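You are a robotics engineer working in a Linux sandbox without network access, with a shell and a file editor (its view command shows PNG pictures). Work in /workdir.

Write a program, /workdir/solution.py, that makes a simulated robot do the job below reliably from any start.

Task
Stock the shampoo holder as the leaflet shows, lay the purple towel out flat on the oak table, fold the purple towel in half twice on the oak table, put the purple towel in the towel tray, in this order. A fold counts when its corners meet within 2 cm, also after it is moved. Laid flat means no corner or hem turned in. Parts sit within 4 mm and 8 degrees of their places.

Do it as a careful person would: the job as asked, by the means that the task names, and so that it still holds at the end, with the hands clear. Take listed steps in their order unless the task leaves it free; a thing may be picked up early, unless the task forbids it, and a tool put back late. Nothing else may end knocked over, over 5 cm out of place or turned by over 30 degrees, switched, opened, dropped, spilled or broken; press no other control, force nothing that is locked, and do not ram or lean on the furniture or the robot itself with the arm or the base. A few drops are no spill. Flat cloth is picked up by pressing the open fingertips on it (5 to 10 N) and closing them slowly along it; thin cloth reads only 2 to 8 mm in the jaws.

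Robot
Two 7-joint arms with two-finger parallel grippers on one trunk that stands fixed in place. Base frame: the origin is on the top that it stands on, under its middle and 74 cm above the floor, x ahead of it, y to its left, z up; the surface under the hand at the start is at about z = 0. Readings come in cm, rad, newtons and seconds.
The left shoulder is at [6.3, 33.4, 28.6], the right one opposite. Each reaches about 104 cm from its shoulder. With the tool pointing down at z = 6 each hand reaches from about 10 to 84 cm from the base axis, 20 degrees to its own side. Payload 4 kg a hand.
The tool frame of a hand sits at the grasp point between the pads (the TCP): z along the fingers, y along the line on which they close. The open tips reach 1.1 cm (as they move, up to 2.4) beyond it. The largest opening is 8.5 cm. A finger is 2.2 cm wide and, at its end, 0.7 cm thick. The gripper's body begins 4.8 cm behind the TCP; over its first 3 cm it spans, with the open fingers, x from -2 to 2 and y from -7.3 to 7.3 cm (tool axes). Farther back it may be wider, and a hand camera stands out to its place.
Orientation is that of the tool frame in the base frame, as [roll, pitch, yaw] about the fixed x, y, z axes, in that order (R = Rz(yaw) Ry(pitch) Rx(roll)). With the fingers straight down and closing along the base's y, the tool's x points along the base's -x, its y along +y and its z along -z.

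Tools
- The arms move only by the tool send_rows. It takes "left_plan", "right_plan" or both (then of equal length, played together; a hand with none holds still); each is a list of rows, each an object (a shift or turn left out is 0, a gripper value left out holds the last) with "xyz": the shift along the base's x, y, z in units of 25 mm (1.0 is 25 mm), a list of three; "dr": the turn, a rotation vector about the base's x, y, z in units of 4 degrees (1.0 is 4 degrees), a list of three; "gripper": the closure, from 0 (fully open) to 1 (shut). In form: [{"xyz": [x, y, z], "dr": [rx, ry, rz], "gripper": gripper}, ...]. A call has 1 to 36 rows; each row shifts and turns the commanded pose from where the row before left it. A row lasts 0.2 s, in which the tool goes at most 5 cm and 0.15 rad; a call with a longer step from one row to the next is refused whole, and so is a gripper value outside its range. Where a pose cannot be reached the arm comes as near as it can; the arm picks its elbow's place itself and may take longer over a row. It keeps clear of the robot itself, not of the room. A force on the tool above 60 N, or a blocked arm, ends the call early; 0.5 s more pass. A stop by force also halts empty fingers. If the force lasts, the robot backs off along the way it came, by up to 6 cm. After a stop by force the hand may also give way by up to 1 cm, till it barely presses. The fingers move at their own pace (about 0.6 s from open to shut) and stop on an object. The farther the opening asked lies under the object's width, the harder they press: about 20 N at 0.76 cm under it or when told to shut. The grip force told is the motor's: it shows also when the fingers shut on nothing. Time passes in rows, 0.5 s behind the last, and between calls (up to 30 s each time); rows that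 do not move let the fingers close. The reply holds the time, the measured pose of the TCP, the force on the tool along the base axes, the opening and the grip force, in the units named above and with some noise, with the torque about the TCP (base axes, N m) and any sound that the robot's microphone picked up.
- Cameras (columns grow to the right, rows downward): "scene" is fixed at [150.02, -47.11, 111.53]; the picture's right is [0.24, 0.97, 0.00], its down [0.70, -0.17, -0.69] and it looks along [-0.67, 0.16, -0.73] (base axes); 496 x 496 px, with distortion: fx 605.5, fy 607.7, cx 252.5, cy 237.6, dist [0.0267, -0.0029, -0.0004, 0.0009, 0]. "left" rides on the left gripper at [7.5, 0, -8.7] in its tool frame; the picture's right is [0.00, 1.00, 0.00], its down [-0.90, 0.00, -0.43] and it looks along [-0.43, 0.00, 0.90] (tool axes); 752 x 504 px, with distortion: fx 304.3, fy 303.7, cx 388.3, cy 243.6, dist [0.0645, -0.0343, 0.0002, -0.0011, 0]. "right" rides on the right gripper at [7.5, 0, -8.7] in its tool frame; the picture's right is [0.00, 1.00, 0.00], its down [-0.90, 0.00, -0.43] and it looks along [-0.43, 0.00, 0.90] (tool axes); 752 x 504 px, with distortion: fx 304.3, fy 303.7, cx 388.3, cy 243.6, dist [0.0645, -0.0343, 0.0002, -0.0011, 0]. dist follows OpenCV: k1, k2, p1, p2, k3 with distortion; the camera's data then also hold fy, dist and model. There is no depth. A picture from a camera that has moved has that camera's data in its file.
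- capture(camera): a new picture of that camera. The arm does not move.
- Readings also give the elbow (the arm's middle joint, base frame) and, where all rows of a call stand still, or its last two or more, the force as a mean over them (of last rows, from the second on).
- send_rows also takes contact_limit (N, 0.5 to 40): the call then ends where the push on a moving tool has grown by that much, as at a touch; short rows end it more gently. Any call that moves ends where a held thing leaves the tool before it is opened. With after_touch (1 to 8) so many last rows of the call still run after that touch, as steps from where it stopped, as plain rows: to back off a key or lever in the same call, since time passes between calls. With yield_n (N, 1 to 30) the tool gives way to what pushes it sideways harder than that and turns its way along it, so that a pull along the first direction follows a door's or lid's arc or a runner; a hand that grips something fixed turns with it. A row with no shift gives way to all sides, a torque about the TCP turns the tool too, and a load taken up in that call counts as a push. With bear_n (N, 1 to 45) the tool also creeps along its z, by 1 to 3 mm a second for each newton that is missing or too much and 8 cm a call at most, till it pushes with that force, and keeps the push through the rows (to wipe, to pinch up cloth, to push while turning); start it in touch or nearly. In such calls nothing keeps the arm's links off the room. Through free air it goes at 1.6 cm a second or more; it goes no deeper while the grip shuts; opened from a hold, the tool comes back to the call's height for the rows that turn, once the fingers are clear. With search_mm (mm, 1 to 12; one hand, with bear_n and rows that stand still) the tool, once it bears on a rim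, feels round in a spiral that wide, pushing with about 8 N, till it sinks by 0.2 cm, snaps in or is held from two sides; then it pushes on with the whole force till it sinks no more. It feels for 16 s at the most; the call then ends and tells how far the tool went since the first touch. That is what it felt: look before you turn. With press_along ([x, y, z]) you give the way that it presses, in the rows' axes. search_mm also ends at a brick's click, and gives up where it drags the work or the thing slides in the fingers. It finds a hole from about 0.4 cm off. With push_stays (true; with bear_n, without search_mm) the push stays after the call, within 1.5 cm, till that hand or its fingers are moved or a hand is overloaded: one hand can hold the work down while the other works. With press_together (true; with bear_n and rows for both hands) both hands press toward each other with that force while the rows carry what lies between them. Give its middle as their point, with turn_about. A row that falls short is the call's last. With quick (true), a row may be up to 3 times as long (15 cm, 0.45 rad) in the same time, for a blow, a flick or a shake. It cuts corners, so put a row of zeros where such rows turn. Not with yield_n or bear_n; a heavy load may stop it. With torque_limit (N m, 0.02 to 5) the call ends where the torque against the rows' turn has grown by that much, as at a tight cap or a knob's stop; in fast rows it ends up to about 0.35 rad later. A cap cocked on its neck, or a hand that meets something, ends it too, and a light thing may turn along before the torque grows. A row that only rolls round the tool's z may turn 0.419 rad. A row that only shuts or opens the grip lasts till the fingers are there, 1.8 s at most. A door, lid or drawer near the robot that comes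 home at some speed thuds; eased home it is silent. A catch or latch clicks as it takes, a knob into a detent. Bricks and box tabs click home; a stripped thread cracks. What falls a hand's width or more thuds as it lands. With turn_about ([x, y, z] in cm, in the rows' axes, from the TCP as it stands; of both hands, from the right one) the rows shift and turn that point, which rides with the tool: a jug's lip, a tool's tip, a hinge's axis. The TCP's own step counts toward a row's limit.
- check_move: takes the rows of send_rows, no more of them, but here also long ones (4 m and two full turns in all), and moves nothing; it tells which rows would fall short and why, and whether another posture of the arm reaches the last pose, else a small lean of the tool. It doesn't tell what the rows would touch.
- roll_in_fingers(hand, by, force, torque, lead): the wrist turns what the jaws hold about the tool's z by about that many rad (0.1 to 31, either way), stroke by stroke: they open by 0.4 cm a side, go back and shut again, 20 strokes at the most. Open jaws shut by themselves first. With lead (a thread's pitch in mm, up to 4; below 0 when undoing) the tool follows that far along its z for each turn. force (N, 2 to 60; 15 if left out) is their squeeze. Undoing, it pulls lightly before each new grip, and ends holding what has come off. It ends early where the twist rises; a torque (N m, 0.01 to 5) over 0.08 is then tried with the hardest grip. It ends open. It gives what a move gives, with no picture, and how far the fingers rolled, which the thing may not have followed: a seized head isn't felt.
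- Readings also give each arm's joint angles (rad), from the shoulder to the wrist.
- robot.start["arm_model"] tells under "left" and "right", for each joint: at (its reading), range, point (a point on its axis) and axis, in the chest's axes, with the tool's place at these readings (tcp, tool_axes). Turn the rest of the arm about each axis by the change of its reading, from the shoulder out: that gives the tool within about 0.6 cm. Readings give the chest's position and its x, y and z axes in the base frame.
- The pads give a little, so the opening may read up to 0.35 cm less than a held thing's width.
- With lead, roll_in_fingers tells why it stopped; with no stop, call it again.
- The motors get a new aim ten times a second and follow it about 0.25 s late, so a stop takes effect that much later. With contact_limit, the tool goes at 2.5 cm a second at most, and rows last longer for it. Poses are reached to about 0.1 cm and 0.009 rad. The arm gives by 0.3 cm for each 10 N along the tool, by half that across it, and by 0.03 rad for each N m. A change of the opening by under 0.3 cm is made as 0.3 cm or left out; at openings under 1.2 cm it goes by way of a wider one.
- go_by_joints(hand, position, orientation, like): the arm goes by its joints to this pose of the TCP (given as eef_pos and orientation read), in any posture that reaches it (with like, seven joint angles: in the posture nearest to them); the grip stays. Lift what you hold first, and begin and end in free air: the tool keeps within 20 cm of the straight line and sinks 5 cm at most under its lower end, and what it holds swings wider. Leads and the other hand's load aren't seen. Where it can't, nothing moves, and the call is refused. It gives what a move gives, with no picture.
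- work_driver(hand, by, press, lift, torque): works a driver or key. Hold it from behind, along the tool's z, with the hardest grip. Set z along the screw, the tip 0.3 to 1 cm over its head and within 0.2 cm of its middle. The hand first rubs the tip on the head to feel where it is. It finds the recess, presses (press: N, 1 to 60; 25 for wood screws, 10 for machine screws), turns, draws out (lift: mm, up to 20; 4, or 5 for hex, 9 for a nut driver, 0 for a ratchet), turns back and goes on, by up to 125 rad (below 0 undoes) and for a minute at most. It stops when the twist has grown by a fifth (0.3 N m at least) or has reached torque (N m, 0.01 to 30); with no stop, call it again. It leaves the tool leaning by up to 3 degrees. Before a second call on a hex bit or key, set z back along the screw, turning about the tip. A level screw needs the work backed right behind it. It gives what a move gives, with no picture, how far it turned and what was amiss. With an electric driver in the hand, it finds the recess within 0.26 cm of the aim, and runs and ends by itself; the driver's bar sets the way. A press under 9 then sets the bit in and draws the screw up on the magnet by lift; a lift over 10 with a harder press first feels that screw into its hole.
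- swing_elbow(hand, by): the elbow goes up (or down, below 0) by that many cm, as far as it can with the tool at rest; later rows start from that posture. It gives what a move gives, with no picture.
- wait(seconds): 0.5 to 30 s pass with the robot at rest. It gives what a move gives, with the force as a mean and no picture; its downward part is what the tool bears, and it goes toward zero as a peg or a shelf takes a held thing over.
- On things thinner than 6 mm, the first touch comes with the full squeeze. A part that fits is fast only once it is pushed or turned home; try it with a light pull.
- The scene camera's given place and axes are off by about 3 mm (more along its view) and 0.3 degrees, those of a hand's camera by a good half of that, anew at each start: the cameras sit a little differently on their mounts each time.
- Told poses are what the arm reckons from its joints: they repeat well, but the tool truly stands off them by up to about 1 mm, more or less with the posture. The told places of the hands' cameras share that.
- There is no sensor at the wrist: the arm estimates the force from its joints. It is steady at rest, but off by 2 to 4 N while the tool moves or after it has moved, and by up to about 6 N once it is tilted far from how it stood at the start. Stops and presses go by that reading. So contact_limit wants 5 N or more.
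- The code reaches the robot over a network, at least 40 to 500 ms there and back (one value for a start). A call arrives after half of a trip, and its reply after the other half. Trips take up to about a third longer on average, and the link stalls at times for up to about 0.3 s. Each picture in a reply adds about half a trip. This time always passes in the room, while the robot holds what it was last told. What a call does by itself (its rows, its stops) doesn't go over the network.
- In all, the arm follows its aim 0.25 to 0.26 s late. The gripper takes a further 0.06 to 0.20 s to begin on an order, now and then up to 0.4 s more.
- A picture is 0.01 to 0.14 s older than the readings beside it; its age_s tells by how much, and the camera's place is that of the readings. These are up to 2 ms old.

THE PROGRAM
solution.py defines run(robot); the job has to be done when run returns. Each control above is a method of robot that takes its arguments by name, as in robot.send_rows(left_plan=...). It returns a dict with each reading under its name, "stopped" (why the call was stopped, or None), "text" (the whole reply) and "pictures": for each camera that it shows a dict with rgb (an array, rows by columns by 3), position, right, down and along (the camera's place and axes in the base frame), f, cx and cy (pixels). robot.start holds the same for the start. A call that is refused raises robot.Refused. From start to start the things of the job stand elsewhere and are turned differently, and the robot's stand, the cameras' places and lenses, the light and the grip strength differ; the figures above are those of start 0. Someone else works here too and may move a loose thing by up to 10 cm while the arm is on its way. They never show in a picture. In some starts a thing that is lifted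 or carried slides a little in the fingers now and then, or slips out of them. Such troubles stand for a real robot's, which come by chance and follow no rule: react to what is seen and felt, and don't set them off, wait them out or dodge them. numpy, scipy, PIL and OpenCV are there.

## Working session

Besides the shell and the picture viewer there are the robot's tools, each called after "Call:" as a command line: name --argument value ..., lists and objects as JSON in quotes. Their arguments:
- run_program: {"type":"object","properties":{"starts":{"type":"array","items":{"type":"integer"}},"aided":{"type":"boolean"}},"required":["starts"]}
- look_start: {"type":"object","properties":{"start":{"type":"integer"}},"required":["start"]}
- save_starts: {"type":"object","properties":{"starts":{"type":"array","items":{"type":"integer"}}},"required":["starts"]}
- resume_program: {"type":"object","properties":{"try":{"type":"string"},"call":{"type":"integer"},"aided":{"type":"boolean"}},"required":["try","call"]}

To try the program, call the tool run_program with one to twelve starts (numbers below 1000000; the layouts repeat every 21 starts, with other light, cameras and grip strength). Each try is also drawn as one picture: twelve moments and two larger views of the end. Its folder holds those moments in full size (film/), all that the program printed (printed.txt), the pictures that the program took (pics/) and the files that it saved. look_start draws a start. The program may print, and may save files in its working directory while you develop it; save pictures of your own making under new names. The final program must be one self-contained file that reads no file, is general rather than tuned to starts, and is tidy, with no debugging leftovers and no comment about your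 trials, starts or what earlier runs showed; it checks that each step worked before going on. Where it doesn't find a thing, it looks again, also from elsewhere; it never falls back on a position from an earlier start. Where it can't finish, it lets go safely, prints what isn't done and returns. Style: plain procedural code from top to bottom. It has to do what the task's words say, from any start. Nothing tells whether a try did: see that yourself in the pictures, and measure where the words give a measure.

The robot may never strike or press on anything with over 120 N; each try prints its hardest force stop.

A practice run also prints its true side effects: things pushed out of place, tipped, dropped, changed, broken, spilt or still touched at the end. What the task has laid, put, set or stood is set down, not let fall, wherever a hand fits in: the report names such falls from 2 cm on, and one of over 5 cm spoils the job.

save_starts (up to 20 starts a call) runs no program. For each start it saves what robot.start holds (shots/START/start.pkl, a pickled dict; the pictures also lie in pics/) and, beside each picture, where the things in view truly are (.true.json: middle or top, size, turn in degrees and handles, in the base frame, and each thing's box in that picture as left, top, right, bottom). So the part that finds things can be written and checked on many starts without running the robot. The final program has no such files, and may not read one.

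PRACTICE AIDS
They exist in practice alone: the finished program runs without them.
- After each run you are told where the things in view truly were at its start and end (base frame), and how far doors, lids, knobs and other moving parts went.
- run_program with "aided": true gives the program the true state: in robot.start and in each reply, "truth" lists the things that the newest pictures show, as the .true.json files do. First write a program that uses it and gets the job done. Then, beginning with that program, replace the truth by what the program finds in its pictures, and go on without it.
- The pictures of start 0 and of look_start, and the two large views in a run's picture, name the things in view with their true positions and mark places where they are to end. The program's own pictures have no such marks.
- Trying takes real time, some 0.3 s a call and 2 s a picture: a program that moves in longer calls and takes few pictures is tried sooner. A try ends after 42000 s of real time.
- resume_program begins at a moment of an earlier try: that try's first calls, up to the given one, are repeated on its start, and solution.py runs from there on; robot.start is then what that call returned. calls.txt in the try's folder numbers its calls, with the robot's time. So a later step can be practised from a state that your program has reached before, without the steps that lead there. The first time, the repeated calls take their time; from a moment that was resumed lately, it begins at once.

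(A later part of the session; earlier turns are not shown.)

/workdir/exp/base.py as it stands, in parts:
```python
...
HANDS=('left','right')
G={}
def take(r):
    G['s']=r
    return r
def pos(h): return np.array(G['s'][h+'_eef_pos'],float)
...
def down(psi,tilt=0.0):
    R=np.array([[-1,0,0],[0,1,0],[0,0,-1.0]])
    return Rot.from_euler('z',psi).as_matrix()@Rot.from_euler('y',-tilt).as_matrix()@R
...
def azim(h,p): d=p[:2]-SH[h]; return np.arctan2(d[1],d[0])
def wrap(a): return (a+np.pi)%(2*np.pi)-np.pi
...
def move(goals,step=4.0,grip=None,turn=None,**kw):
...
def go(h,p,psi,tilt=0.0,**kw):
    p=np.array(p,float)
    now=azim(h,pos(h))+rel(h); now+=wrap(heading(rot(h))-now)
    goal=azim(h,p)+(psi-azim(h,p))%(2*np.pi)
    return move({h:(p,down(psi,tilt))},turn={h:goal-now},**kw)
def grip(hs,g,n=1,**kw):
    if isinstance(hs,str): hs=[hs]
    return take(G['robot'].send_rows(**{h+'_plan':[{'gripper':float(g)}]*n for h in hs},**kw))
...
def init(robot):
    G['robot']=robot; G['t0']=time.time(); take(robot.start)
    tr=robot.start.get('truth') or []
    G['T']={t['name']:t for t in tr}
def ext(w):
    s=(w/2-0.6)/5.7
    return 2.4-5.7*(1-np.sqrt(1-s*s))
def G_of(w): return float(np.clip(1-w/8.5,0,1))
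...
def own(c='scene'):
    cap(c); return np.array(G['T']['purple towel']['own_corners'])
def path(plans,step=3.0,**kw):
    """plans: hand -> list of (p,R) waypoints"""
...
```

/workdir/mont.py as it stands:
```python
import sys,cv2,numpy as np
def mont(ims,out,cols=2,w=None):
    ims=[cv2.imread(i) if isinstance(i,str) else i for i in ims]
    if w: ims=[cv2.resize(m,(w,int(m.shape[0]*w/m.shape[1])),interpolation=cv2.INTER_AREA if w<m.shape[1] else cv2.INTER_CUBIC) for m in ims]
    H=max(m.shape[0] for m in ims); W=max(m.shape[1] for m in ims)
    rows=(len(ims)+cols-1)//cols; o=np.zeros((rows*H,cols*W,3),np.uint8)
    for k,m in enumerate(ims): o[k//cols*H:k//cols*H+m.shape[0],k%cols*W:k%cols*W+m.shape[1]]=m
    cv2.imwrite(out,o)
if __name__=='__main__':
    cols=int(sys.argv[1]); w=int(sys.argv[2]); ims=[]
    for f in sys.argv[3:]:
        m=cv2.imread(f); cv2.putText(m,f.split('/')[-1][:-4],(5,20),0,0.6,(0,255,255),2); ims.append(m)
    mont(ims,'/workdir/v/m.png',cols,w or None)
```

Call:
run_program --starts '[1,8,10,12]' --aided true

```text
start 1: the program ran to its end; ended at 44 s after 15 calls; force stops 0; side effects: none; picture: runs/006_start1/film.png
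truly, at the start (base frame, cm): shampoo holder middle [50.1, -29.2, 1.5], turned -70.0 degrees; small shampoo bottle middle [71.2, -28.0, 5.8], turned 10.0 degrees; small rinse bottle middle [64.3, -33.6, 5.8], turned 174.0 degrees; scalp tonic bottle middle [46.9, -13.5, 5.8], turned 113.0 degrees; small mask tub middle [64.9, -45.0, 2.1], turned -85.0 degrees; scalp brush middle [76.7, -3.6, 2.4], turned -68.0 degrees; purple towel middle [64.3, 11.5, 2.1], its own corners [[67.2, 12.3, 0.3], [72.4, 5.2, 2.8], [70.3, 4.5, 4.1], [46.3, 11.0, 0.7]], 31% lying open; oak table top [49.8, 9.0, 0.0], turned 90.0 degrees; towel tray top [68.0, 45.5, 0.5], turned 90.0 degrees; shampoo holder leaflet middle [27.8, -25.0, 13.3], turned 94.0 degrees; towel tray middle [68.0, 45.5, 1.1], turned 90.0 degrees
truly, at the end (base frame, cm): shampoo holder middle [50.1, -29.2, 1.5], turned -70.0 degrees; small shampoo bottle middle [71.2, -28.0, 5.8], turned 10.0 degrees; small rinse bottle middle [64.3, -33.6, 5.8], turned 174.0 degrees; scalp tonic bottle middle [46.9, -13.5, 5.8], turned 113.0 degrees; small mask tub middle [64.9, -45.0, 2.1], turned -85.0 degrees; scalp brush middle [76.7, -3.6, 2.4], turned -68.0 degrees; purple towel middle [43.0, 34.8, 0.8], its own corners [[35.8, 40.3, 0.3], [47.5, 59.0, 0.3], [57.3, 29.6, 0.6], [42.3, 9.8, 0.3]], 70% lying open; oak table top [49.8, 9.0, 0.0], turned 90.0 degrees; towel tray top [68.0, 45.5, 0.5], turned 90.0 degrees; shampoo holder leaflet middle [27.8, -25.0, 13.3], turned 94.0 degrees; towel tray middle [68.0, 45.5, 1.1], turned 90.0 degrees
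above t=11.4 real=11 left p=[48.82, 11.04, 4.21] o=[-3.135, 0.0, -1.55] F=[-1.5, 0.5, 0.7] w=3.95 gf=0.0 q=[0.318, 0.757, -0.241, 1.723, 0.265, 0.688, 0.848] stop=None pics=[]
touch t=13.9 real=17 left p=[48.88, 10.98, 2.65] o=[-3.133, -0.002, -1.548] F=[-3.5, 0.3, 3.5] w=3.95 gf=0.1 q=[0.326, 0.787, -0.23, 1.73, 0.276, 0.649, 0.84] stop=stopped in row 9 (left hand): the force on the tool changed by as much as was asked; the commanded pose now lies on the row's line, as far along as the tool got pics=[]
shut t=20.6 real=40 left p=[49.04, 10.98, 2.77] o=[-3.129, -0.002, -1.546] F=[-2.2, 0.2, 7.4] w=0.45 gf=25.5 q=[0.325, 0.785, -0.23, 1.726, 0.276, 0.649, 0.836] stop=None pics=[]
hang t=28.1 real=66 left p=[43.84, 56.98, 51.49] o=[-2.716, 0.258, -1.515] F=[-1.4, -1.6, 0.5] w=0.45 gf=25.7 q=[-0.391, -0.01, 0.175, 1.319, 0.002, 1.339, 2.138] stop=None pics=[]
   towel scene {'centre': [44.9, 59.5, 26.7], 'corners': [[50.1, 56.1, 12.7], [44.9, 67.9, 8.4], [35.1, 61.1, 12.5], [39.6, 52.1, 26.6]], 'top_z': 50.8, 'own_corners': [[35.1, 61.1, 12.5], [49.6, 60.0, 2.8], [48.4, 54.2, 27.7], [44.1, 58.1, 48.3]], 'lies_open': 0.13}
   towel scene {'centre': [42.8, 51.3, 15.1], 'corners': [[50.2, 60.1, 1.3], [41.9, 62.2, 0.4], [34.4, 46.8, 2.8], [46.0, 42.2, 12.7]], 'top_z': 38.7, 'own_corners': [[36.3, 45.8, 0.3], [48.0, 60.1, 0.3], [49.8, 53.3, 16.9], [43.7, 48.2, 36.4]], 'lies_open': 0.21}
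laid t=38.5 real=102 left p=[43.97, 13.02, 3.45] o=[-3.138, 0.0, -0.002] F=[-1.9, 1.6, 1.6] w=0.45 gf=25.9 q=[0.506, 0.682, 0.033, 1.911, -0.035, 0.552, -0.45] stop=None pics=[]
   towel scene {'centre': [43.1, 34.8, 0.8], 'corners': [[54.9, 19.8, 0.3], [47.5, 59.0, 0.3], [28.8, 42.1, 0.3], [41.0, 12.6, 0.7]], 'top_z': 3.5, 'own_corners': [[35.8, 40.2, 0.3], [47.5, 59.0, 0.3], [57.3, 29.6, 0.6], [43.7, 11.8, 0.3]], 'lies_open': 0.69}
   towel left {'centre': [43.0, 34.8, 0.8], 'corners': [[55.1, 19.8, 0.4], [47.5, 59.0, 0.3], [28.8, 42.1, 0.3], [42.3, 9.8, 0.3]], 'top_z': 3.4, 'own_corners': [[35.8, 40.3, 0.3], [47.5, 59.0, 0.3], [57.3, 29.6, 0.6], [42.3, 9.8, 0.3]], 'lies_open': 0.7}

start 8: the program ran to its end; ended at 41 s after 15 calls; force stops 0; side effects: none; picture: runs/006_start8/film.png
truly, at the start (base frame, cm): shampoo holder middle [49.6, -29.7, 1.5], turned -79.0 degrees; small shampoo bottle middle [80.9, -43.6, 5.8], turned 7.0 degrees; small rinse bottle middle [75.0, -50.2, 5.8], turned -126.0 degrees; scalp tonic bottle middle [66.7, -37.0, 5.8], turned 169.0 degrees; small mask tub middle [74.8, -21.6, 2.1], turned -6.0 degrees; scalp brush middle [65.1, -24.4, 2.4], turned 51.0 degrees; purple towel middle [61.4, 1.9, 2.1], its own corners [[64.5, 2.7, 0.3], [70.1, -4.0, 2.2], [68.1, -4.8, 5.0], [44.0, -0.8, 0.8]], 31% lying open; oak table top [49.8, 4.0, 0.0], turned 90.0 degrees; towel tray top [68.0, 40.5, 0.5], turned 90.0 degrees; shampoo holder leaflet middle [26.6, -28.5, 13.3], turned 90.0 degrees
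truly, at the end (base frame, cm): shampoo holder middle [49.6, -29.7, 1.5], turned -79.0 degrees; small shampoo bottle middle [80.9, -43.6, 5.8], turned 7.0 degrees; small rinse bottle middle [75.0, -50.2, 5.8], turned -126.0 degrees; scalp tonic bottle middle [66.7, -37.0, 5.8], turned 169.0 degrees; small mask tub middle [74.8, -21.6, 2.1], turned -6.0 degrees; scalp brush middle [65.1, -24.4, 2.4], turned 51.0 degrees; purple towel middle [42.6, 29.9, 1.1], its own corners [[37.4, 37.0, 0.3], [46.6, 53.3, 0.3], [54.3, 28.2, 0.4], [42.5, 5.2, 0.3]], 57% lying open; oak table top [49.8, 4.0, 0.0], turned 90.0 degrees; towel tray top [68.0, 40.5, 0.5], turned 90.0 degrees; shampoo holder leaflet middle [26.6, -28.5, 13.3], turned 90.0 degrees; towel tray middle [68.0, 40.5, 1.1], turned 90.0 degrees
above t=7.2 real=7 left p=[46.46, -0.41, 4.29] o=[-3.141, -0.007, -1.419] F=[-0.8, -1.1, 1.7] w=3.97 gf=0.0 q=[0.607, 0.813, -0.127, 1.559, 0.126, 0.773, 0.632] stop=None pics=[]
touch t=9.6 real=13 left p=[46.55, -0.4, 2.69] o=[-3.14, -0.007, -1.419] F=[-1.0, -2.0, 4.5] w=3.97 gf=0.1 q=[0.609, 0.841, -0.124, 1.566, 0.133, 0.737, 0.628] stop=stopped in row 9 (left hand): the force on the tool changed by as much as was asked; the commanded pose now lies on the row's line, as far along as the tool got pics=[]
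shut t=17.6 real=42 left p=[46.74, -0.47, 2.78] o=[-3.135, -0.009, -1.419] F=[0.2, -1.9, 7.2] w=0.65 gf=4.7 q=[0.611, 0.84, -0.122, 1.564, 0.136, 0.735, 0.625] stop=None pics=[]
hang t=25.4 real=69 left p=[43.83, 51.99, 51.57] o=[-2.695, 0.215, -1.517] F=[0.6, -2.3, -2.7] w=0.41 gf=43.2 q=[-0.105, -0.075, 0.321, 1.375, 0.045, 1.346, 1.998] stop=None pics=[]
   towel scene {'centre': [44.9, 55.4, 26.8], 'corners': [[49.0, 61.8, 5.4], [34.6, 57.7, 12.8], [38.8, 47.9, 26.1], [49.1, 47.1, 29.6]], 'top_z': 50.8, 'own_corners': [[34.6, 57.7, 12.8], [50.3, 58.0, 2.9], [49.4, 47.8, 28.1], [44.2, 53.0, 48.2]], 'lies_open': 0.14}
   towel scene {'centre': [43.2, 46.2, 15.3], 'corners': [[50.4, 55.6, 1.5], [43.2, 57.8, 1.0], [37.2, 42.3, 0.3], [45.8, 37.5, 12.7]], 'top_z': 38.8, 'own_corners': [[37.2, 42.3, 0.3], [48.1, 55.2, 0.3], [51.2, 47.7, 17.2], [43.7, 43.2, 36.5]], 'lies_open': 0.19}
laid t=35.4 real=105 left p=[43.97, 8.06, 3.48] o=[-3.141, 0.0, -0.007] F=[-0.2, 0.4, -0.3] w=0.41 gf=43.9 q=[0.658, 0.716, 0.119, 1.827, -0.138, 0.607, -0.447] stop=None pics=[]
   towel scene {'centre': [42.6, 29.8, 1.2], 'corners': [[48.1, 10.9, 0.3], [46.6, 53.3, 0.3], [36.5, 48.6, 0.9], [41.0, 7.7, 0.8]], 'top_z': 3.9, 'own_corners': [[37.4, 37.0, 0.3], [46.6, 53.3, 0.3], [54.3, 28.1, 0.4], [43.8, 6.9, 0.3]], 'lies_open': 0.56}
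   towel left {'centre': [42.6, 29.9, 1.1], 'corners': [[48.3, 11.1, 0.3], [46.6, 53.3, 0.3], [36.5, 48.6, 0.9], [42.5, 5.2, 0.3]], 'top_z': 3.5, 'own_corners': [[37.4, 37.0, 0.3], [46.6, 53.3, 0.3], [54.3, 28.2, 0.4], [42.5, 5.2, 0.3]], 'lies_open': 0.57}

start 10: the program ran to its end; ended at 41 s after 15 calls; force stops 0; side effects: none; picture: runs/006_start10/film.png
truly, at the start (base frame, cm): shampoo holder middle [50.8, -27.5, 1.5], turned 178.0 degrees; small shampoo bottle middle [71.0, -54.4, 5.8], turned 102.0 degrees; small rinse bottle middle [71.0, -37.8, 5.8], turned -63.0 degrees; scalp tonic bottle middle [85.0, -29.6, 5.8], turned -78.0 degrees; small mask tub middle [63.1, -14.8, 2.1], turned -160.0 degrees; scalp brush middle [70.9, -27.8, 2.4], turned -139.0 degrees; purple towel middle [64.5, 3.7, 2.1], its own corners [[68.3, 3.8, 0.3], [71.1, -4.7, 3.2], [68.5, -5.1, 4.4], [47.8, 8.6, 0.7]], 29% lying open; oak table top [49.8, -1.0, 0.0], turned 90.0 degrees; towel tray top [68.0, 35.5, 0.5], turned 90.0 degrees
truly, at the end (base frame, cm): shampoo holder middle [50.8, -27.5, 1.5], turned 178.0 degrees; small shampoo bottle middle [71.0, -54.4, 5.8], turned 102.0 degrees; small rinse bottle middle [71.0, -37.8, 5.8], turned -63.0 degrees; scalp tonic bottle middle [85.0, -29.6, 5.8], turned -78.0 degrees; small mask tub middle [63.1, -14.8, 2.1], turned -160.0 degrees; scalp brush middle [70.9, -27.8, 2.4], turned -139.0 degrees; purple towel middle [42.8, 25.0, 1.1], its own corners [[35.1, 32.4, 0.3], [48.2, 48.5, 0.3], [54.5, 23.3, 0.3], [42.7, 0.1, 0.3]], 62% lying open; oak table top [49.8, -1.0, 0.0], turned 90.0 degrees; towel tray top [68.0, 35.5, 0.5], turned 90.0 degrees; shampoo holder leaflet middle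 [29.1, -20.1, 13.3], turned 91.0 degrees; towel tray middle [68.0, 35.5, 1.1], turned 90.0 degrees
above t=6.5 real=6 left p=[50.26, 7.91, 4.29] o=[-3.14, 0.009, -1.855] F=[0.6, -0.6, 0.2] w=3.96 gf=0.1 q=[0.386, 0.799, -0.218, 1.611, 0.241, 0.759, 1.141] stop=None pics=[]
touch t=8.9 real=12 left p=[50.17, 7.85, 2.63] o=[-3.14, 0.007, -1.855] F=[-0.4, -0.6, 1.8] w=3.96 gf=0.1 q=[0.391, 0.827, -0.211, 1.621, 0.25, 0.719, 1.131] stop=stopped in row 9 (left hand): the force on the tool changed by as much as was asked; the commanded pose now lies on the row's line, as far along as the tool got pics=[]
shut t=17.9 real=44 left p=[50.49, 7.8, 2.7] o=[-3.131, 0.004, -1.857] F=[2.3, -1.5, 7.0] w=0.68 gf=4.5 q=[0.386, 0.826, -0.213, 1.621, 0.251, 0.71, 1.134] stop=None pics=[]
hang t=25.4 real=71 left p=[43.7, 46.99, 51.38] o=[-2.679, 0.166, -1.533] F=[1.3, -2.7, -2.3] w=0.4 gf=39.7 q=[-0.166, -0.117, 0.159, 1.419, 0.033, 1.347, 1.901] stop=None pics=[]
   towel scene {'centre': [45.0, 49.0, 26.5], 'corners': [[50.3, 44.6, 7.3], [46.4, 55.5, 7.8], [35.9, 53.5, 12.1], [44.3, 41.3, 30.6]], 'top_z': 50.5, 'own_corners': [[35.9, 53.5, 12.1], [50.1, 47.1, 2.7], [45.1, 41.8, 27.6], [44.0, 47.7, 48.2]], 'lies_open': 0.13}
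   towel scene {'centre': [42.8, 41.0, 15.2], 'corners': [[50.6, 48.9, 1.6], [40.7, 51.1, 0.6], [35.0, 37.2, 0.3], [45.7, 32.0, 12.9]], 'top_z': 38.7, 'own_corners': [[35.0, 37.2, 0.3], [48.6, 48.6, 0.3], [49.1, 43.2, 16.7], [43.7, 38.2, 36.6]], 'lies_open': 0.19}
laid t=36.1 real=110 left p=[44.0, 2.98, 3.58] o=[-3.14, 0.004, -0.004] F=[0.7, -0.4, -0.2] w=0.4 gf=40.4 q=[0.634, 0.761, -0.049, 1.709, 0.052, 0.679, -0.707] stop=None pics=[]
   towel scene {'centre': [42.8, 24.9, 1.2], 'corners': [[47.4, 4.3, 0.3], [48.2, 48.5, 0.3], [36.7, 42.9, 0.9], [40.9, 2.7, 1.1]], 'top_z': 3.9, 'own_corners': [[35.1, 32.4, 0.3], [48.2, 48.5, 0.3], [54.5, 23.2, 0.3], [43.7, 2.2, 0.3]], 'lies_open': 0.61}
   towel left {'centre': [42.8, 25.0, 1.1], 'corners': [[48.3, 6.0, 0.4], [48.2, 48.5, 0.3], [36.7, 42.9, 0.9], [42.7, 0.1, 0.3]], 'top_z': 3.7, 'own_corners': [[35.1, 32.4, 0.3], [48.2, 48.5, 0.3], [54.5, 23.3, 0.3], [42.7, 0.1, 0.3]], 'lies_open': 0.62}

start 12: the program ran to its end; ended at 57 s after 15 calls; force stops 0; side effects: none; picture: runs/006_start12/film.png
truly, at the start (base frame, cm): shampoo holder middle [49.7, -35.6, 1.5], turned -96.0 degrees; small shampoo bottle middle [50.4, -16.1, 5.8], turned -6.0 degrees; small rinse bottle middle [67.3, -37.8, 5.8], turned -93.0 degrees; scalp tonic bottle middle [86.1, -24.5, 5.8], turned 149.0 degrees; small mask tub middle [67.5, -27.4, 2.1], turned 160.0 degrees; scalp brush middle [62.9, -52.2, 2.4], turned -82.0 degrees; purple towel middle [61.7, -3.5, 2.1], its own corners [[64.2, -1.7, 0.3], [71.9, -8.1, 1.2], [70.1, -8.3, 4.8], [45.5, -8.7, 0.7]], 29% lying open; oak table top [49.7, -1.0, 0.0], turned 90.0 degrees; towel tray top [68.0, 35.5, 0.5], turned 90.0 degrees; shampoo holder leaflet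 middle [28.3, -25.3, 13.3], turned 96.0 degrees; towel tray middle [68.0, 35.5, 1.1], turned 90.0 degrees
truly, at the end (base frame, cm): shampoo holder middle [49.7, -35.6, 1.5], turned -96.0 degrees; small shampoo bottle middle [50.4, -16.1, 5.8], turned -6.0 degrees; small rinse bottle middle [67.3, -37.8, 5.8], turned -93.0 degrees; scalp tonic bottle middle [86.1, -24.5, 5.8], turned 149.0 degrees; small mask tub middle [67.5, -27.4, 2.1], turned 160.0 degrees; scalp brush middle [62.9, -52.2, 2.4], turned -82.0 degrees; purple towel middle [61.7, -3.5, 2.1], its own corners [[64.2, -1.7, 0.3], [71.9, -8.1, 1.2], [70.1, -8.3, 4.8], [45.3, -8.7, 0.6]], 29% lying open; oak table top [49.7, -1.0, 0.0], turned 90.0 degrees; towel tray top [68.0, 35.5, 0.5], turned 90.0 degrees; shampoo holder leaflet middle [28.3, -25.3, 13.3], turned 96.0 degrees; towel tray middle [68.0, 35.5, 1.1], turned 90.0 degrees
above t=11.9 real=12 left p=[47.81, -7.98, 4.14] o=[3.142, -0.002, -1.264] F=[-0.3, 0.3, -0.7] w=3.95 gf=0.0 q=[0.782, 0.918, 0.019, 1.302, -0.021, 0.92, 0.506] stop=None pics=[]
touch t=14.1 real=17 left p=[47.86, -8.05, 3.1] o=[3.141, -0.009, -1.262] F=[0.1, 1.3, 1.4] w=4.0 gf=0.0 q=[0.778, 0.932, 0.016, 1.311, -0.021, 0.89, 0.506] stop=stopped in row 8 (left hand): the force on the tool changed by as much as was asked; the commanded pose now lies on the row's line, as far along as the tool got pics=[]
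shut t=32.2 real=72 left p=[47.98, -8.17, 2.97] o=[-3.138, -0.025, -1.267] F=[-1.2, -0.4, 8.0] w=0.0 gf=29.5 q=[0.773, 0.929, 0.009, 1.326, -0.019, 0.864, 0.51] stop=None pics=[]
hang t=40.2 real=85 left p=[43.79, 47.27, 51.3] o=[-2.665, 0.187, -1.515] F=[-0.8, 0.9, -1.3] w=0.0 gf=29.2 q=[0.195, -0.148, 0.426, 1.447, 0.143, 1.328, 1.803] stop=None pics=[]
   towel scene {'centre': [61.7, -3.5, 2.1], 'corners': [[74.2, -5.3, 3.2], [64.3, 6.6, 0.3], [46.9, -0.1, 1.6], [45.3, -8.7, 0.6]], 'top_z': 5.8, 'own_corners': [[64.2, -1.7, 0.3], [71.9, -8.1, 1.2], [70.1, -8.3, 4.8], [45.3, -8.7, 0.6]], 'lies_open': 0.29}
   towel scene {'centre': [61.7, -3.5, 2.1], 'corners': [[74.2, -5.3, 3.2], [64.3, 6.6, 0.3], [46.9, -0.1, 1.6], [45.3, -8.7, 0.6]], 'top_z': 5.8, 'own_corners': [[64.2, -1.7, 0.3], [71.9, -8.1, 1.2], [70.1, -8.3, 4.8], [45.3, -8.7, 0.6]], 'lies_open': 0.29}
laid t=50.4 real=100 left p=[43.96, 3.09, 3.5] o=[3.14, 0.002, -0.002] F=[0.4, 1.9, -0.1] w=0.0 gf=29.6 q=[0.777, 0.759, 0.176, 1.723, -0.199, 0.677, -0.49] stop=None pics=[]
   towel scene {'centre': [61.7, -3.5, 2.1], 'corners': [[74.2, -5.3, 3.2], [64.3, 6.6, 0.3], [46.9, -0.1, 1.6], [45.3, -8.7, 0.6]], 'top_z': 5.8, 'own_corners': [[64.2, -1.7, 0.3], [71.9, -8.1, 1.2], [70.1, -8.3, 4.8], [45.3, -8.7, 0.6]], 'lies_open': 0.29}
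   towel left {'centre': [61.7, -3.5, 2.1], 'corners': [[74.2, -5.3, 3.2], [64.3, 6.6, 0.3], [46.9, -0.1, 1.6], [45.3, -8.7, 0.6]], 'top_z': 5.8, 'own_corners': [[64.2, -1.7, 0.3], [71.9, -8.1, 1.2], [70.1, -8.3, 4.8], [45.3, -8.7, 0.6]], 'lies_open': 0.29}
```

```bash
cd /workdir; ls runs; for R in $(ls -d runs/* | tail -4); do grep -E '^(laid|hang)' $R/printed.txt | cut -c1-120; done; python3 mont.py 4 480 $(for R in $(ls -d runs/* | tail -4); do ls $R/pics/*.png | grep -v 000_; done)
```

```text
003_start1
004_start1
005_start1
006_start1
006_start10
006_start12
006_start8
hang t=28.1 real=66 left p=[43.84, 56.98, 51.49] o=[-2.716, 0.258, -1.515] F=[-1.4, -1.6, 0.5] w=0.45 gf=25.7 q=[-0.391,
laid t=38.5 real=102 left p=[43.97, 13.02, 3.45] o=[-3.138, 0.0, -0.002] F=[-1.9, 1.6, 1.6] w=0.45 gf=25.9 q=[0.506, 0.6
hang t=25.4 real=71 left p=[43.7, 46.99, 51.38] o=[-2.679, 0.166, -1.533] F=[1.3, -2.7, -2.3] w=0.4 gf=39.7 q=[-0.166, -
laid t=36.1 real=110 left p=[44.0, 2.98, 3.58] o=[-3.14, 0.004, -0.004] F=[0.7, -0.4, -0.2] w=0.4 gf=40.4 q=[0.634, 0.76
hang t=40.2 real=85 left p=[43.79, 47.27, 51.3] o=[-2.665, 0.187, -1.515] F=[-0.8, 0.9, -1.3] w=0.0 gf=29.2 q=[0.195, -0
laid t=50.4 real=100 left p=[43.96, 3.09, 3.5] o=[3.14, 0.002, -0.002] F=[0.4, 1.9, -0.1] w=0.0 gf=29.6 q=[0.777, 0.759,
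hang t=25.4 real=69 left p=[43.83, 51.99, 51.57] o=[-2.695, 0.215, -1.517] F=[0.6, -2.3, -2.7] w=0.41 gf=43.2 q=[-0.105,
laid t=35.4 real=105 left p=[43.97, 8.06, 3.48] o=[-3.141, 0.0, -0.007] F=[-0.2, 0.4, -0.3] w=0.41 gf=43.9 q=[0.658, 0.7
```

View /workdir/v/m.png

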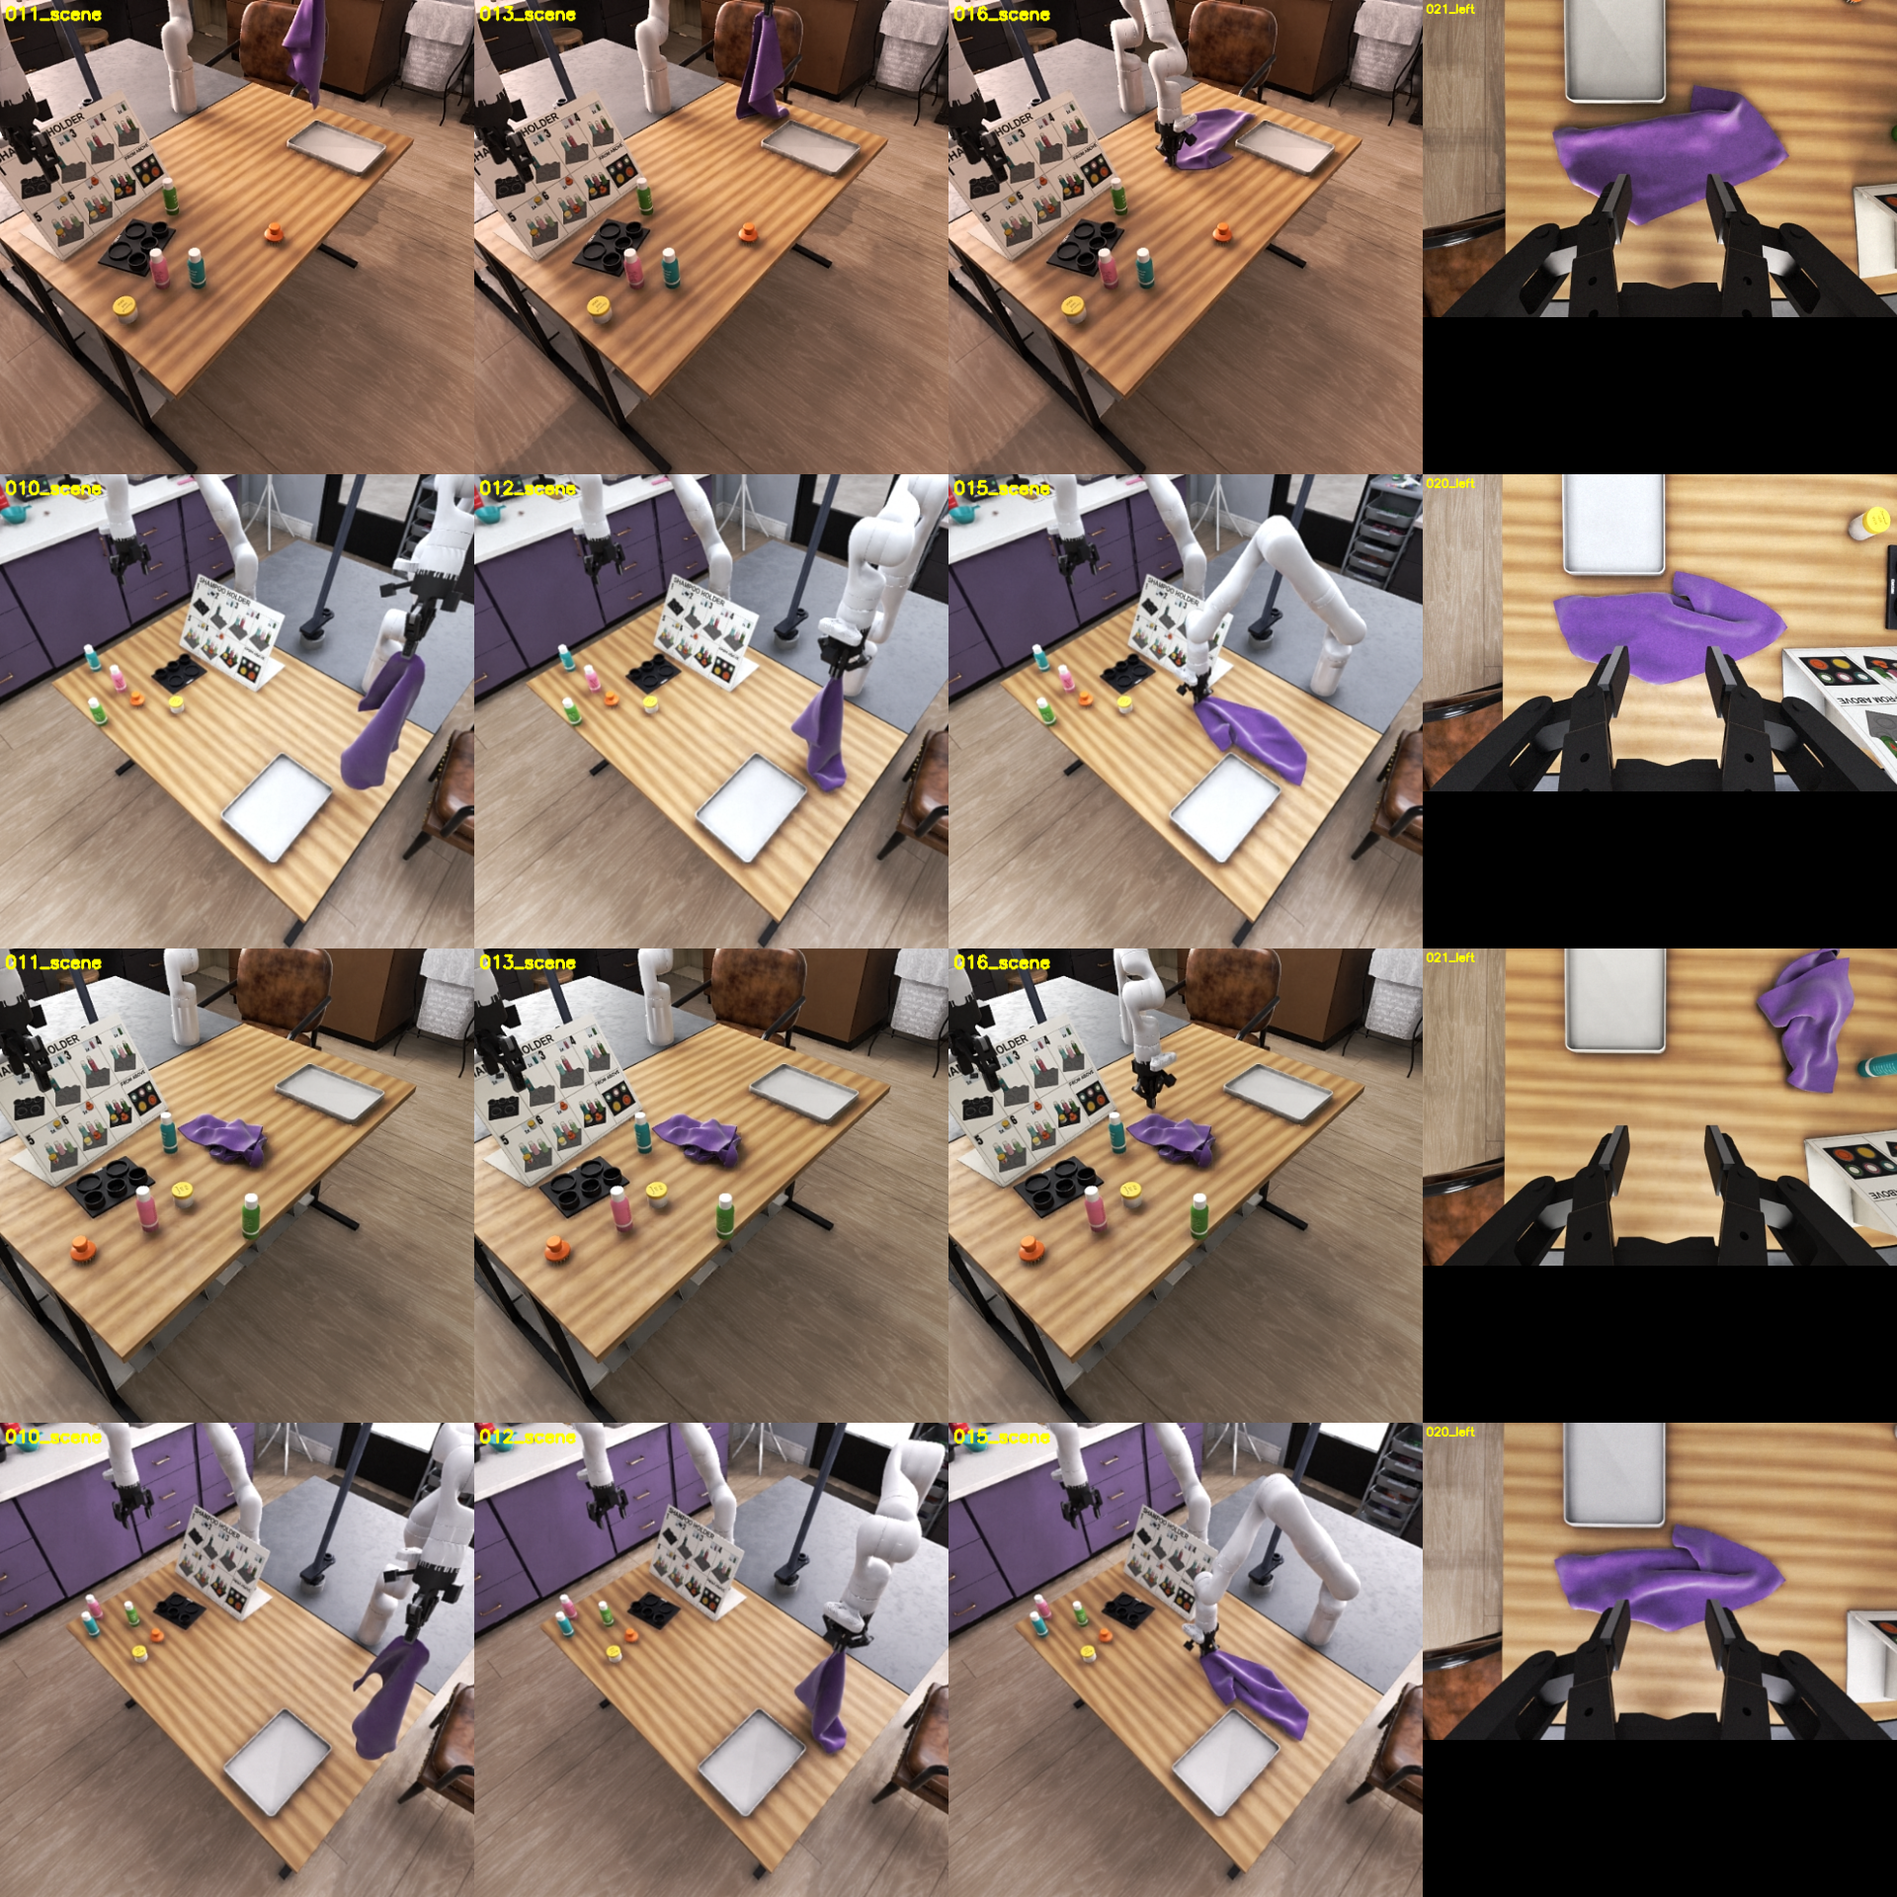

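```bash
cd /workdir; cat >> exp/base.py <<'E'
import builtins
_log=open('log.txt','a')
def print(*a):
    builtins.print(*a,file=_log); _log.flush()
def show(tag,h=None):
    s=G['s']
    for k in ([h] if h else HANDS):
        print(f"{tag} t={s['clock']} {k} p={s[k+'_eef_pos']} F={s[k+'_force']} w={s[k+'_width']} gf={s[k+'_finger_force']} {'STOP '+s['stopped'][:60] if s['stopped'] else ''}")
def cap(c):
    r=G['robot'].capture(camera=c)
    for t in r.get('truth',[]) or []:
        G.setdefault('T',{})[t['name']]=t
        if t['name']=='purple towel': print('   towel',c,t['own_corners'],t['top_z'],t['lies_open'])
    return r['pictures'][c]
def unit(v): v=np.array(v,float); return v/np.linalg.norm(v)
def facing(h,p,d):
    """heading with closing axis along d, wrist near the middle of its range"""
    a=np.arctan2(d[1],d[0])+np.pi/2; az=azim(h,np.array(p))
    return min((a,a+np.pi),key=lambda x:abs(wrap(x-az-np.pi)))
def scoop(h,edge,d,w=4.0,out=0.5,ztip=0.15,roll=0.0,n=8,psi=None,tilt=0.0):
    """edge: point on the edge; d: inward unit direction"""
    robot=G['robot']; d=np.array([d[0],d[1],0.]); e=np.array([edge[0],edge[1],0.])
    c=e+d*(w/2-out)
    if psi is None: psi=facing(h,c,d)
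    R=Rot.from_rotvec(-roll*np.cross([0,0,1],d)).as_matrix()@down(psi,tilt)
    at=lambda ww,z:c+np.array([0,0,z+1.1*abs(np.sin(tilt))])-R[:,2]*ext(ww)
    go(h,at(w,6),psi,tilt,grip=G_of(w))
    move({h:(at(w,1.5),R)})
    cmd=pos(h); rows=[]
    for ww,z in [(w,0.9),(w,0.5),(w,ztip),(w,ztip)]:
        p=at(ww,z); rows.append({'xyz':list((p-cmd)/2.5)}); cmd=p
    take(robot.send_rows(**{h+'_plan':rows})); show('press',h); rows=[]
    for ww in list(np.linspace(w,0,n+1)[1:])+[0,0]:
        p=at(max(ww,0.5),ztip); rows.append({'xyz':list((p-cmd)/2.5),'gripper':G_of(ww)}); cmd=p
    take(robot.send_rows(**{h+'_plan':rows})); show('shut',h)
E
cat > exp/e4.py <<'E'
def run(robot):
    init(robot); C=own()
    go('left',[45,45,20],np.pi)
    d=unit([-0.6,-0.8])
    scoop('right',C[2,:2],d)
    d=unit([-0.45,-0.9]); 
    scoop('left',C[1,:2],d); own()
    L,R=pos('left'),pos('right')
    path({'left':[(L+[0,0,15],None),([40,46,36],None)],'right':[(R+[0,0,15],None),([40,16,36],None)]}); show('up'); own()
    for h in HANDS: go(h,pos(h),facing(h,pos(h),[1,0]))
    for k in range(8):
        move({'right':(pos('right')+[0,-2,0],None)},step=1); show('st'); C=own()
        if G['s']['right_force'][1]-G['s']['left_force'][1]>8: break
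    cap('left'); cap('right')
E
cat exp/base.py exp/e4.py > solution.py
```

```text
(no output)
```

Call:
resume_program --try "006_start10" --call 15 --aided true

```text
start 10: the program ran to its end; ended at 95 s after 31 calls; force stops 0; side effects: basin towel is still touched; picture: runs/007_start10/film.png
truly, at the start (base frame, cm): shampoo holder middle [50.8, -27.5, 1.5], turned 178.0 degrees; small shampoo bottle middle [71.0, -54.4, 5.8], turned 102.0 degrees; small rinse bottle middle [71.0, -37.8, 5.8], turned -63.0 degrees; scalp tonic bottle middle [85.0, -29.6, 5.8], turned -78.0 degrees; small mask tub middle [63.1, -14.8, 2.1], turned -160.0 degrees; scalp brush middle [70.9, -27.8, 2.4], turned -139.0 degrees; purple towel middle [64.5, 3.7, 2.1], its own corners [[68.3, 3.8, 0.3], [71.1, -4.7, 3.2], [68.5, -5.1, 4.4], [47.8, 8.6, 0.7]], 29% lying open; oak table top [49.8, -1.0, 0.0], turned 90.0 degrees; towel tray top [68.0, 35.5, 0.5], turned 90.0 degrees
truly, at the end (base frame, cm): shampoo holder middle [50.8, -27.5, 1.5], turned 178.0 degrees; small shampoo bottle middle [71.0, -54.4, 5.8], turned 102.0 degrees; small rinse bottle middle [71.0, -37.8, 5.8], turned -63.0 degrees; scalp tonic bottle middle [85.0, -29.6, 5.8], turned -78.0 degrees; small mask tub middle [63.1, -14.8, 2.1], turned -160.0 degrees; scalp brush middle [70.9, -27.8, 2.4], turned -139.0 degrees; purple towel middle [44.6, 26.0, 2.6], its own corners [[35.8, 35.5, 0.3], [47.4, 46.2, 8.8], [53.3, 8.3, 9.0], [40.8, 3.5, 0.3]], 56% lying open; oak table top [49.8, -1.0, 0.0], turned 90.0 degrees; towel tray top [68.0, 35.5, 0.5], turned 90.0 degrees; towel tray middle [68.0, 35.5, 1.1], turned 90.0 degrees; shampoo holder leaflet middle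 [29.1, -20.1, 13.3], turned 91.0 degrees
```

```bash
cd /workdir; R=$(ls -dt runs/* | head -1); echo $R; ls $R; cat $R/log.txt;  python3 mont.py 4 400 $(ls $R/pics/*.png | grep -v 000_ | tail -12)
```

```text
runs/007_start10
calls.txt
film
film.png
log.txt
pics
printed.txt
solution.py
   towel scene [[35.1, 32.4, 0.3], [48.2, 48.5, 0.3], [54.5, 23.3, 0.3], [42.7, 0.1, 0.3]] 3.7 0.62
press t=51.7 right p=[53.59, 22.07, 2.63] F=[0.4, 1.6, 3.8] w=4.04 gf=0.2 
shut t=59.8 right p=[53.6, 22.16, 2.79] F=[-0.7, 0.9, 5.2] w=0.56 gf=4.5 
press t=63.5 left p=[47.55, 47.12, 2.53] F=[0.1, -0.8, 2.7] w=4.0 gf=1.1 
shut t=77.0 left p=[47.5, 47.06, 2.72] F=[0.3, -1.1, 2.1] w=0.6 gf=4.8 
   towel scene [[35.1, 32.5, 0.3], [47.6, 47.1, 0.3], [53.4, 22.3, 1.3], [43.5, 1.1, 0.3]] 3.6 0.62
up t=78.6 left p=[47.48, 47.19, 11.61] F=[0.7, -1.3, -0.7] w=0.6 gf=5.0 
up t=78.6 right p=[53.39, 21.95, 10.4] F=[0.1, 0.7, 1.0] w=0.24 gf=39.8 
   towel scene [[35.4, 34.1, 0.3], [47.6, 47.2, 9.2], [53.2, 22.1, 9.0], [43.3, 2.9, 0.3]] 10.2 0.61
st t=88.0 left p=[47.5, 47.1, 11.6] F=[0.8, -1.7, -0.6] w=0.56 gf=3.8 
st t=88.0 right p=[53.41, 19.97, 10.52] F=[0.7, 0.7, 0.8] w=0.24 gf=40.3 
   towel scene [[35.8, 35.3, 0.3], [47.4, 46.9, 9.2], [53.4, 19.8, 9.0], [42.9, 4.4, 0.3]] 10.2 0.61
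st t=89.1 left p=[47.5, 47.1, 11.6] F=[0.8, -1.6, -0.5] w=0.56 gf=4.0 
st t=89.1 right p=[53.45, 17.94, 10.54] F=[-1.1, 1.3, 0.7] w=0.24 gf=39.9 
   towel scene [[35.8, 35.3, 0.3], [47.4, 46.9, 9.2], [53.5, 17.8, 9.1], [42.9, 4.4, 0.3]] 10.2 0.61
st t=90.2 left p=[47.5, 47.1, 11.6] F=[0.7, -1.7, -0.6] w=0.56 gf=4.0 
st t=90.2 right p=[53.39, 15.91, 10.44] F=[0.3, 1.4, 0.3] w=0.24 gf=39.6 
   towel scene [[35.7, 35.5, 0.3], [47.4, 46.9, 9.2], [53.4, 15.7, 9.0], [42.7, 4.5, 0.3]] 10.2 0.61
st t=91.2 left p=[47.5, 47.09, 11.6] F=[0.5, -2.1, -0.5] w=0.6 gf=4.1 
st t=91.2 right p=[53.37, 13.97, 10.46] F=[0.1, 2.3, 0.0] w=0.24 gf=39.6 
   towel scene [[35.7, 35.5, 0.3], [47.4, 46.9, 9.2], [53.4, 13.8, 9.0], [42.4, 4.4, 0.3]] 10.2 0.57
st t=92.3 left p=[47.52, 47.14, 11.6] F=[0.7, -2.8, -0.4] w=0.6 gf=4.0 
st t=92.3 right p=[53.4, 11.9, 10.52] F=[-0.8, 2.2, 1.5] w=0.24 gf=39.4 
   towel scene [[35.7, 35.5, 0.3], [47.4, 46.9, 9.2], [53.4, 11.7, 9.1], [41.7, 4.0, 0.3]] 10.2 0.57
st t=94.0 left p=[47.54, 47.1, 11.58] F=[0.8, -3.6, -0.4] w=0.36 gf=40.2 
st t=94.0 right p=[53.39, 10.0, 10.5] F=[0.0, 3.1, 0.4] w=0.24 gf=40.0 
   towel scene [[35.8, 35.5, 0.3], [47.4, 46.6, 8.9], [53.4, 9.8, 9.0], [41.0, 3.6, 0.3]] 10.4 0.57
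st t=95.1 left p=[47.53, 46.71, 11.48] F=[1.1, -8.4, 0.3] w=0.36 gf=39.5 
st t=95.1 right p=[53.28, 8.47, 10.54] F=[-1.1, 9.8, 0.0] w=0.24 gf=40.0 
   towel scene [[35.8, 35.5, 0.3], [47.4, 46.2, 8.8], [53.3, 8.3, 9.1], [40.8, 3.5, 0.3]] 10.4 0.56
   towel left [[35.8, 35.5, 0.3], [47.4, 46.2, 8.8], [53.3, 8.3, 9.1], [40.8, 3.4, 0.3]] 10.4 0.56
   towel right [[35.8, 35.5, 0.3], [47.4, 46.2, 8.8], [53.3, 8.3, 9.0], [40.8, 3.5, 0.3]] 10.4 0.56
```

View /workdir/v/m.png

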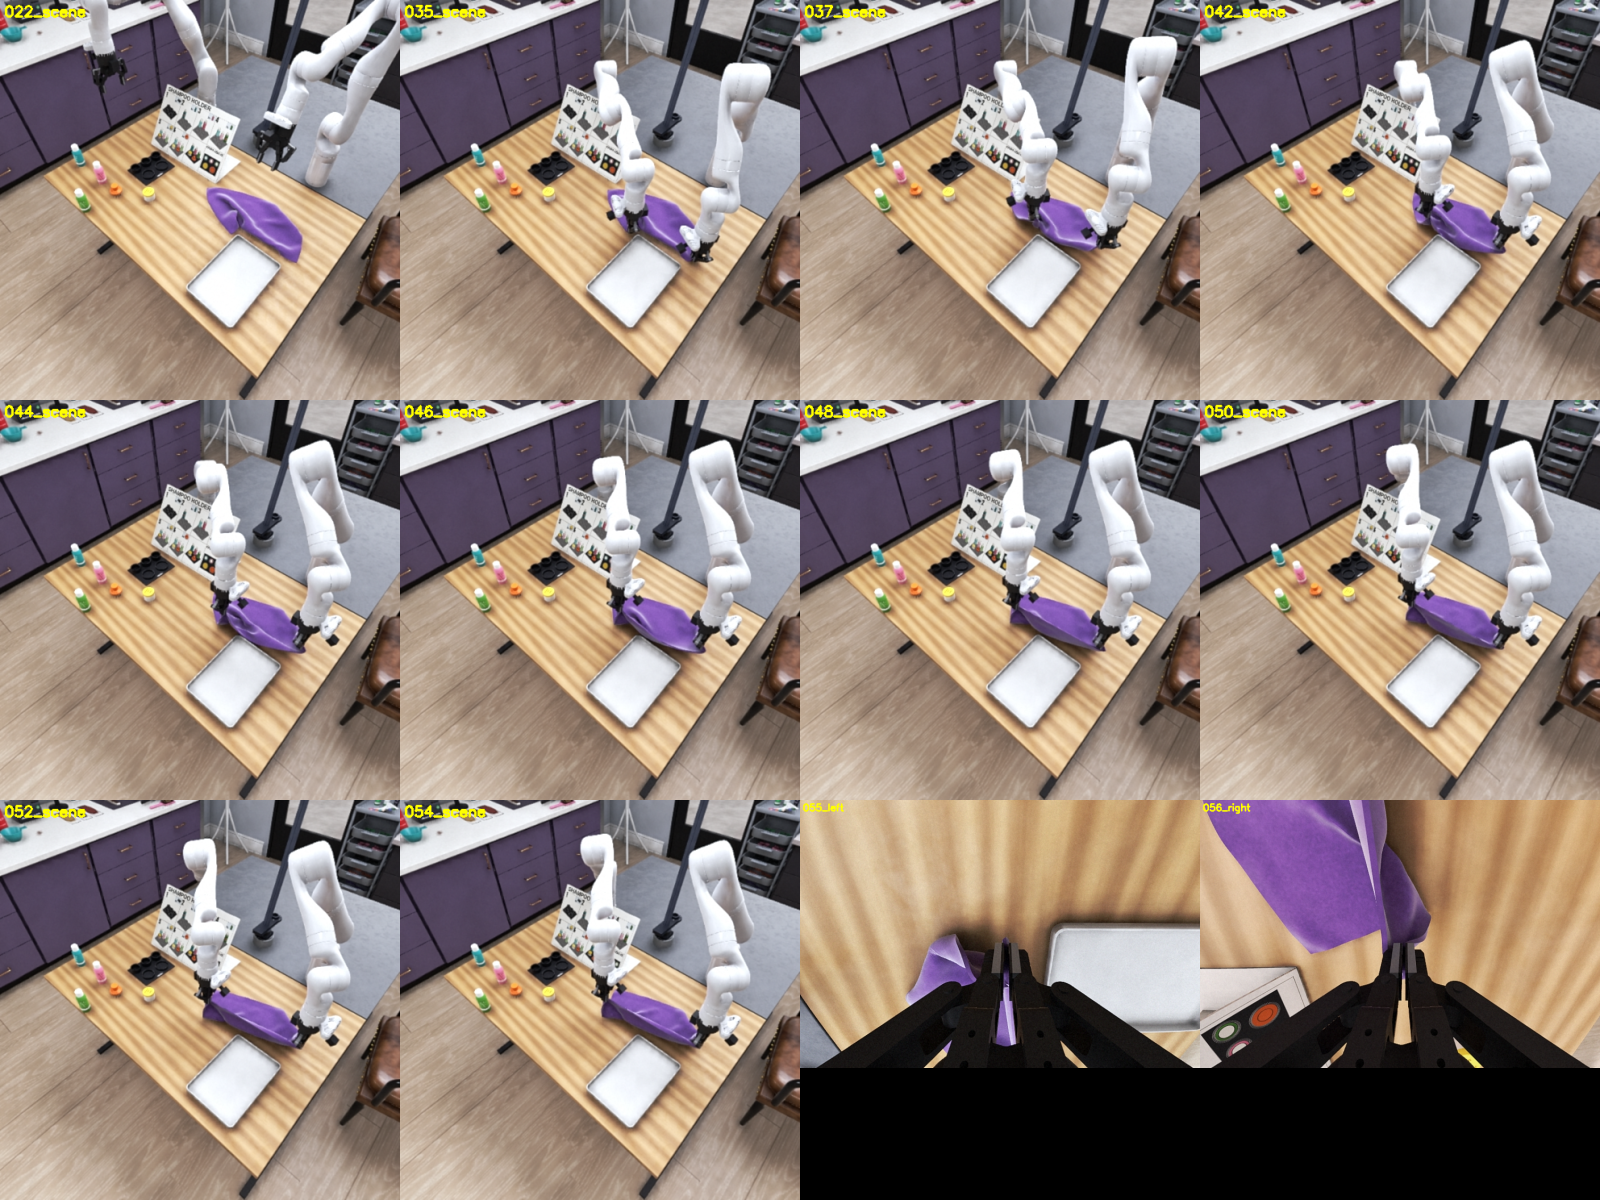

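```bash
cd /workdir; sed -n '16,31p' runs/007_start10/calls.txt | tr '\n' ';'; cat >> exp/base.py <<'E'
def take(r):
    G['s']=r
    for l in r['text'].split('\n'):
        k=l.split(':')[0]
        if not (k in('clock','chest position','chest axes') or k.split('_',1)[-1] in ('eef_pos','orientation','force','torque','width','finger_force','joint angles','elbow') or 'joints allow' in k): print('      >',l[:260])
    return r
E
cat > exp/e5.py <<'E'
def run(robot):
    init(robot); C=own()
    L,R=pos('left'),pos('right')
    path({'left':[([42,44,36],None)],'right':[([42,7,36],None)]}); show('up'); own()
    path({'left':[([42,44,36],None)],'right':[([42,7,36],None)]}); show('up'); own()
    path({'left':[([30,46,36],None)],'right':[([30,9,36],None)]}); show('up'); own()
    path({'left':[([22,47,36],None),([26,47,26],None),([48,47,6],None),([51,47,3.3],None)],'right':[([22,10,36],None),([26,10,26],None),([48,10,6],None),([51,10,3.3],None)]},step=2); show('laid'); own()
    grip(HANDS,G_of(4)); show('open'); own()
    path({h:[(pos(h)+[0,0,20],None)] for h in HANDS}); own()
    go('right',[50,-20,30],np.pi); go('left',[38,28,30],np.pi,-0.445); cap('left')
E
cat exp/base.py exp/e5.py > solution.py
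```

```text
16 41.5 s capture;17 44.1 s send_rows;18 49.2 s send_rows;19 50.3 s send_rows;20 51.7 s send_rows;21 59.8 s send_rows;22 61.2 s send_rows;23 62.2 s send_rows;24 63.5 s send_rows;25 77.0 s send_rows;26 77.1 s capture;27 78.6 s send_rows;28 78.6 s capture;29 82.4 s send_rows;30 87.0 s send_rows;31 88.0 s send_rows;
```

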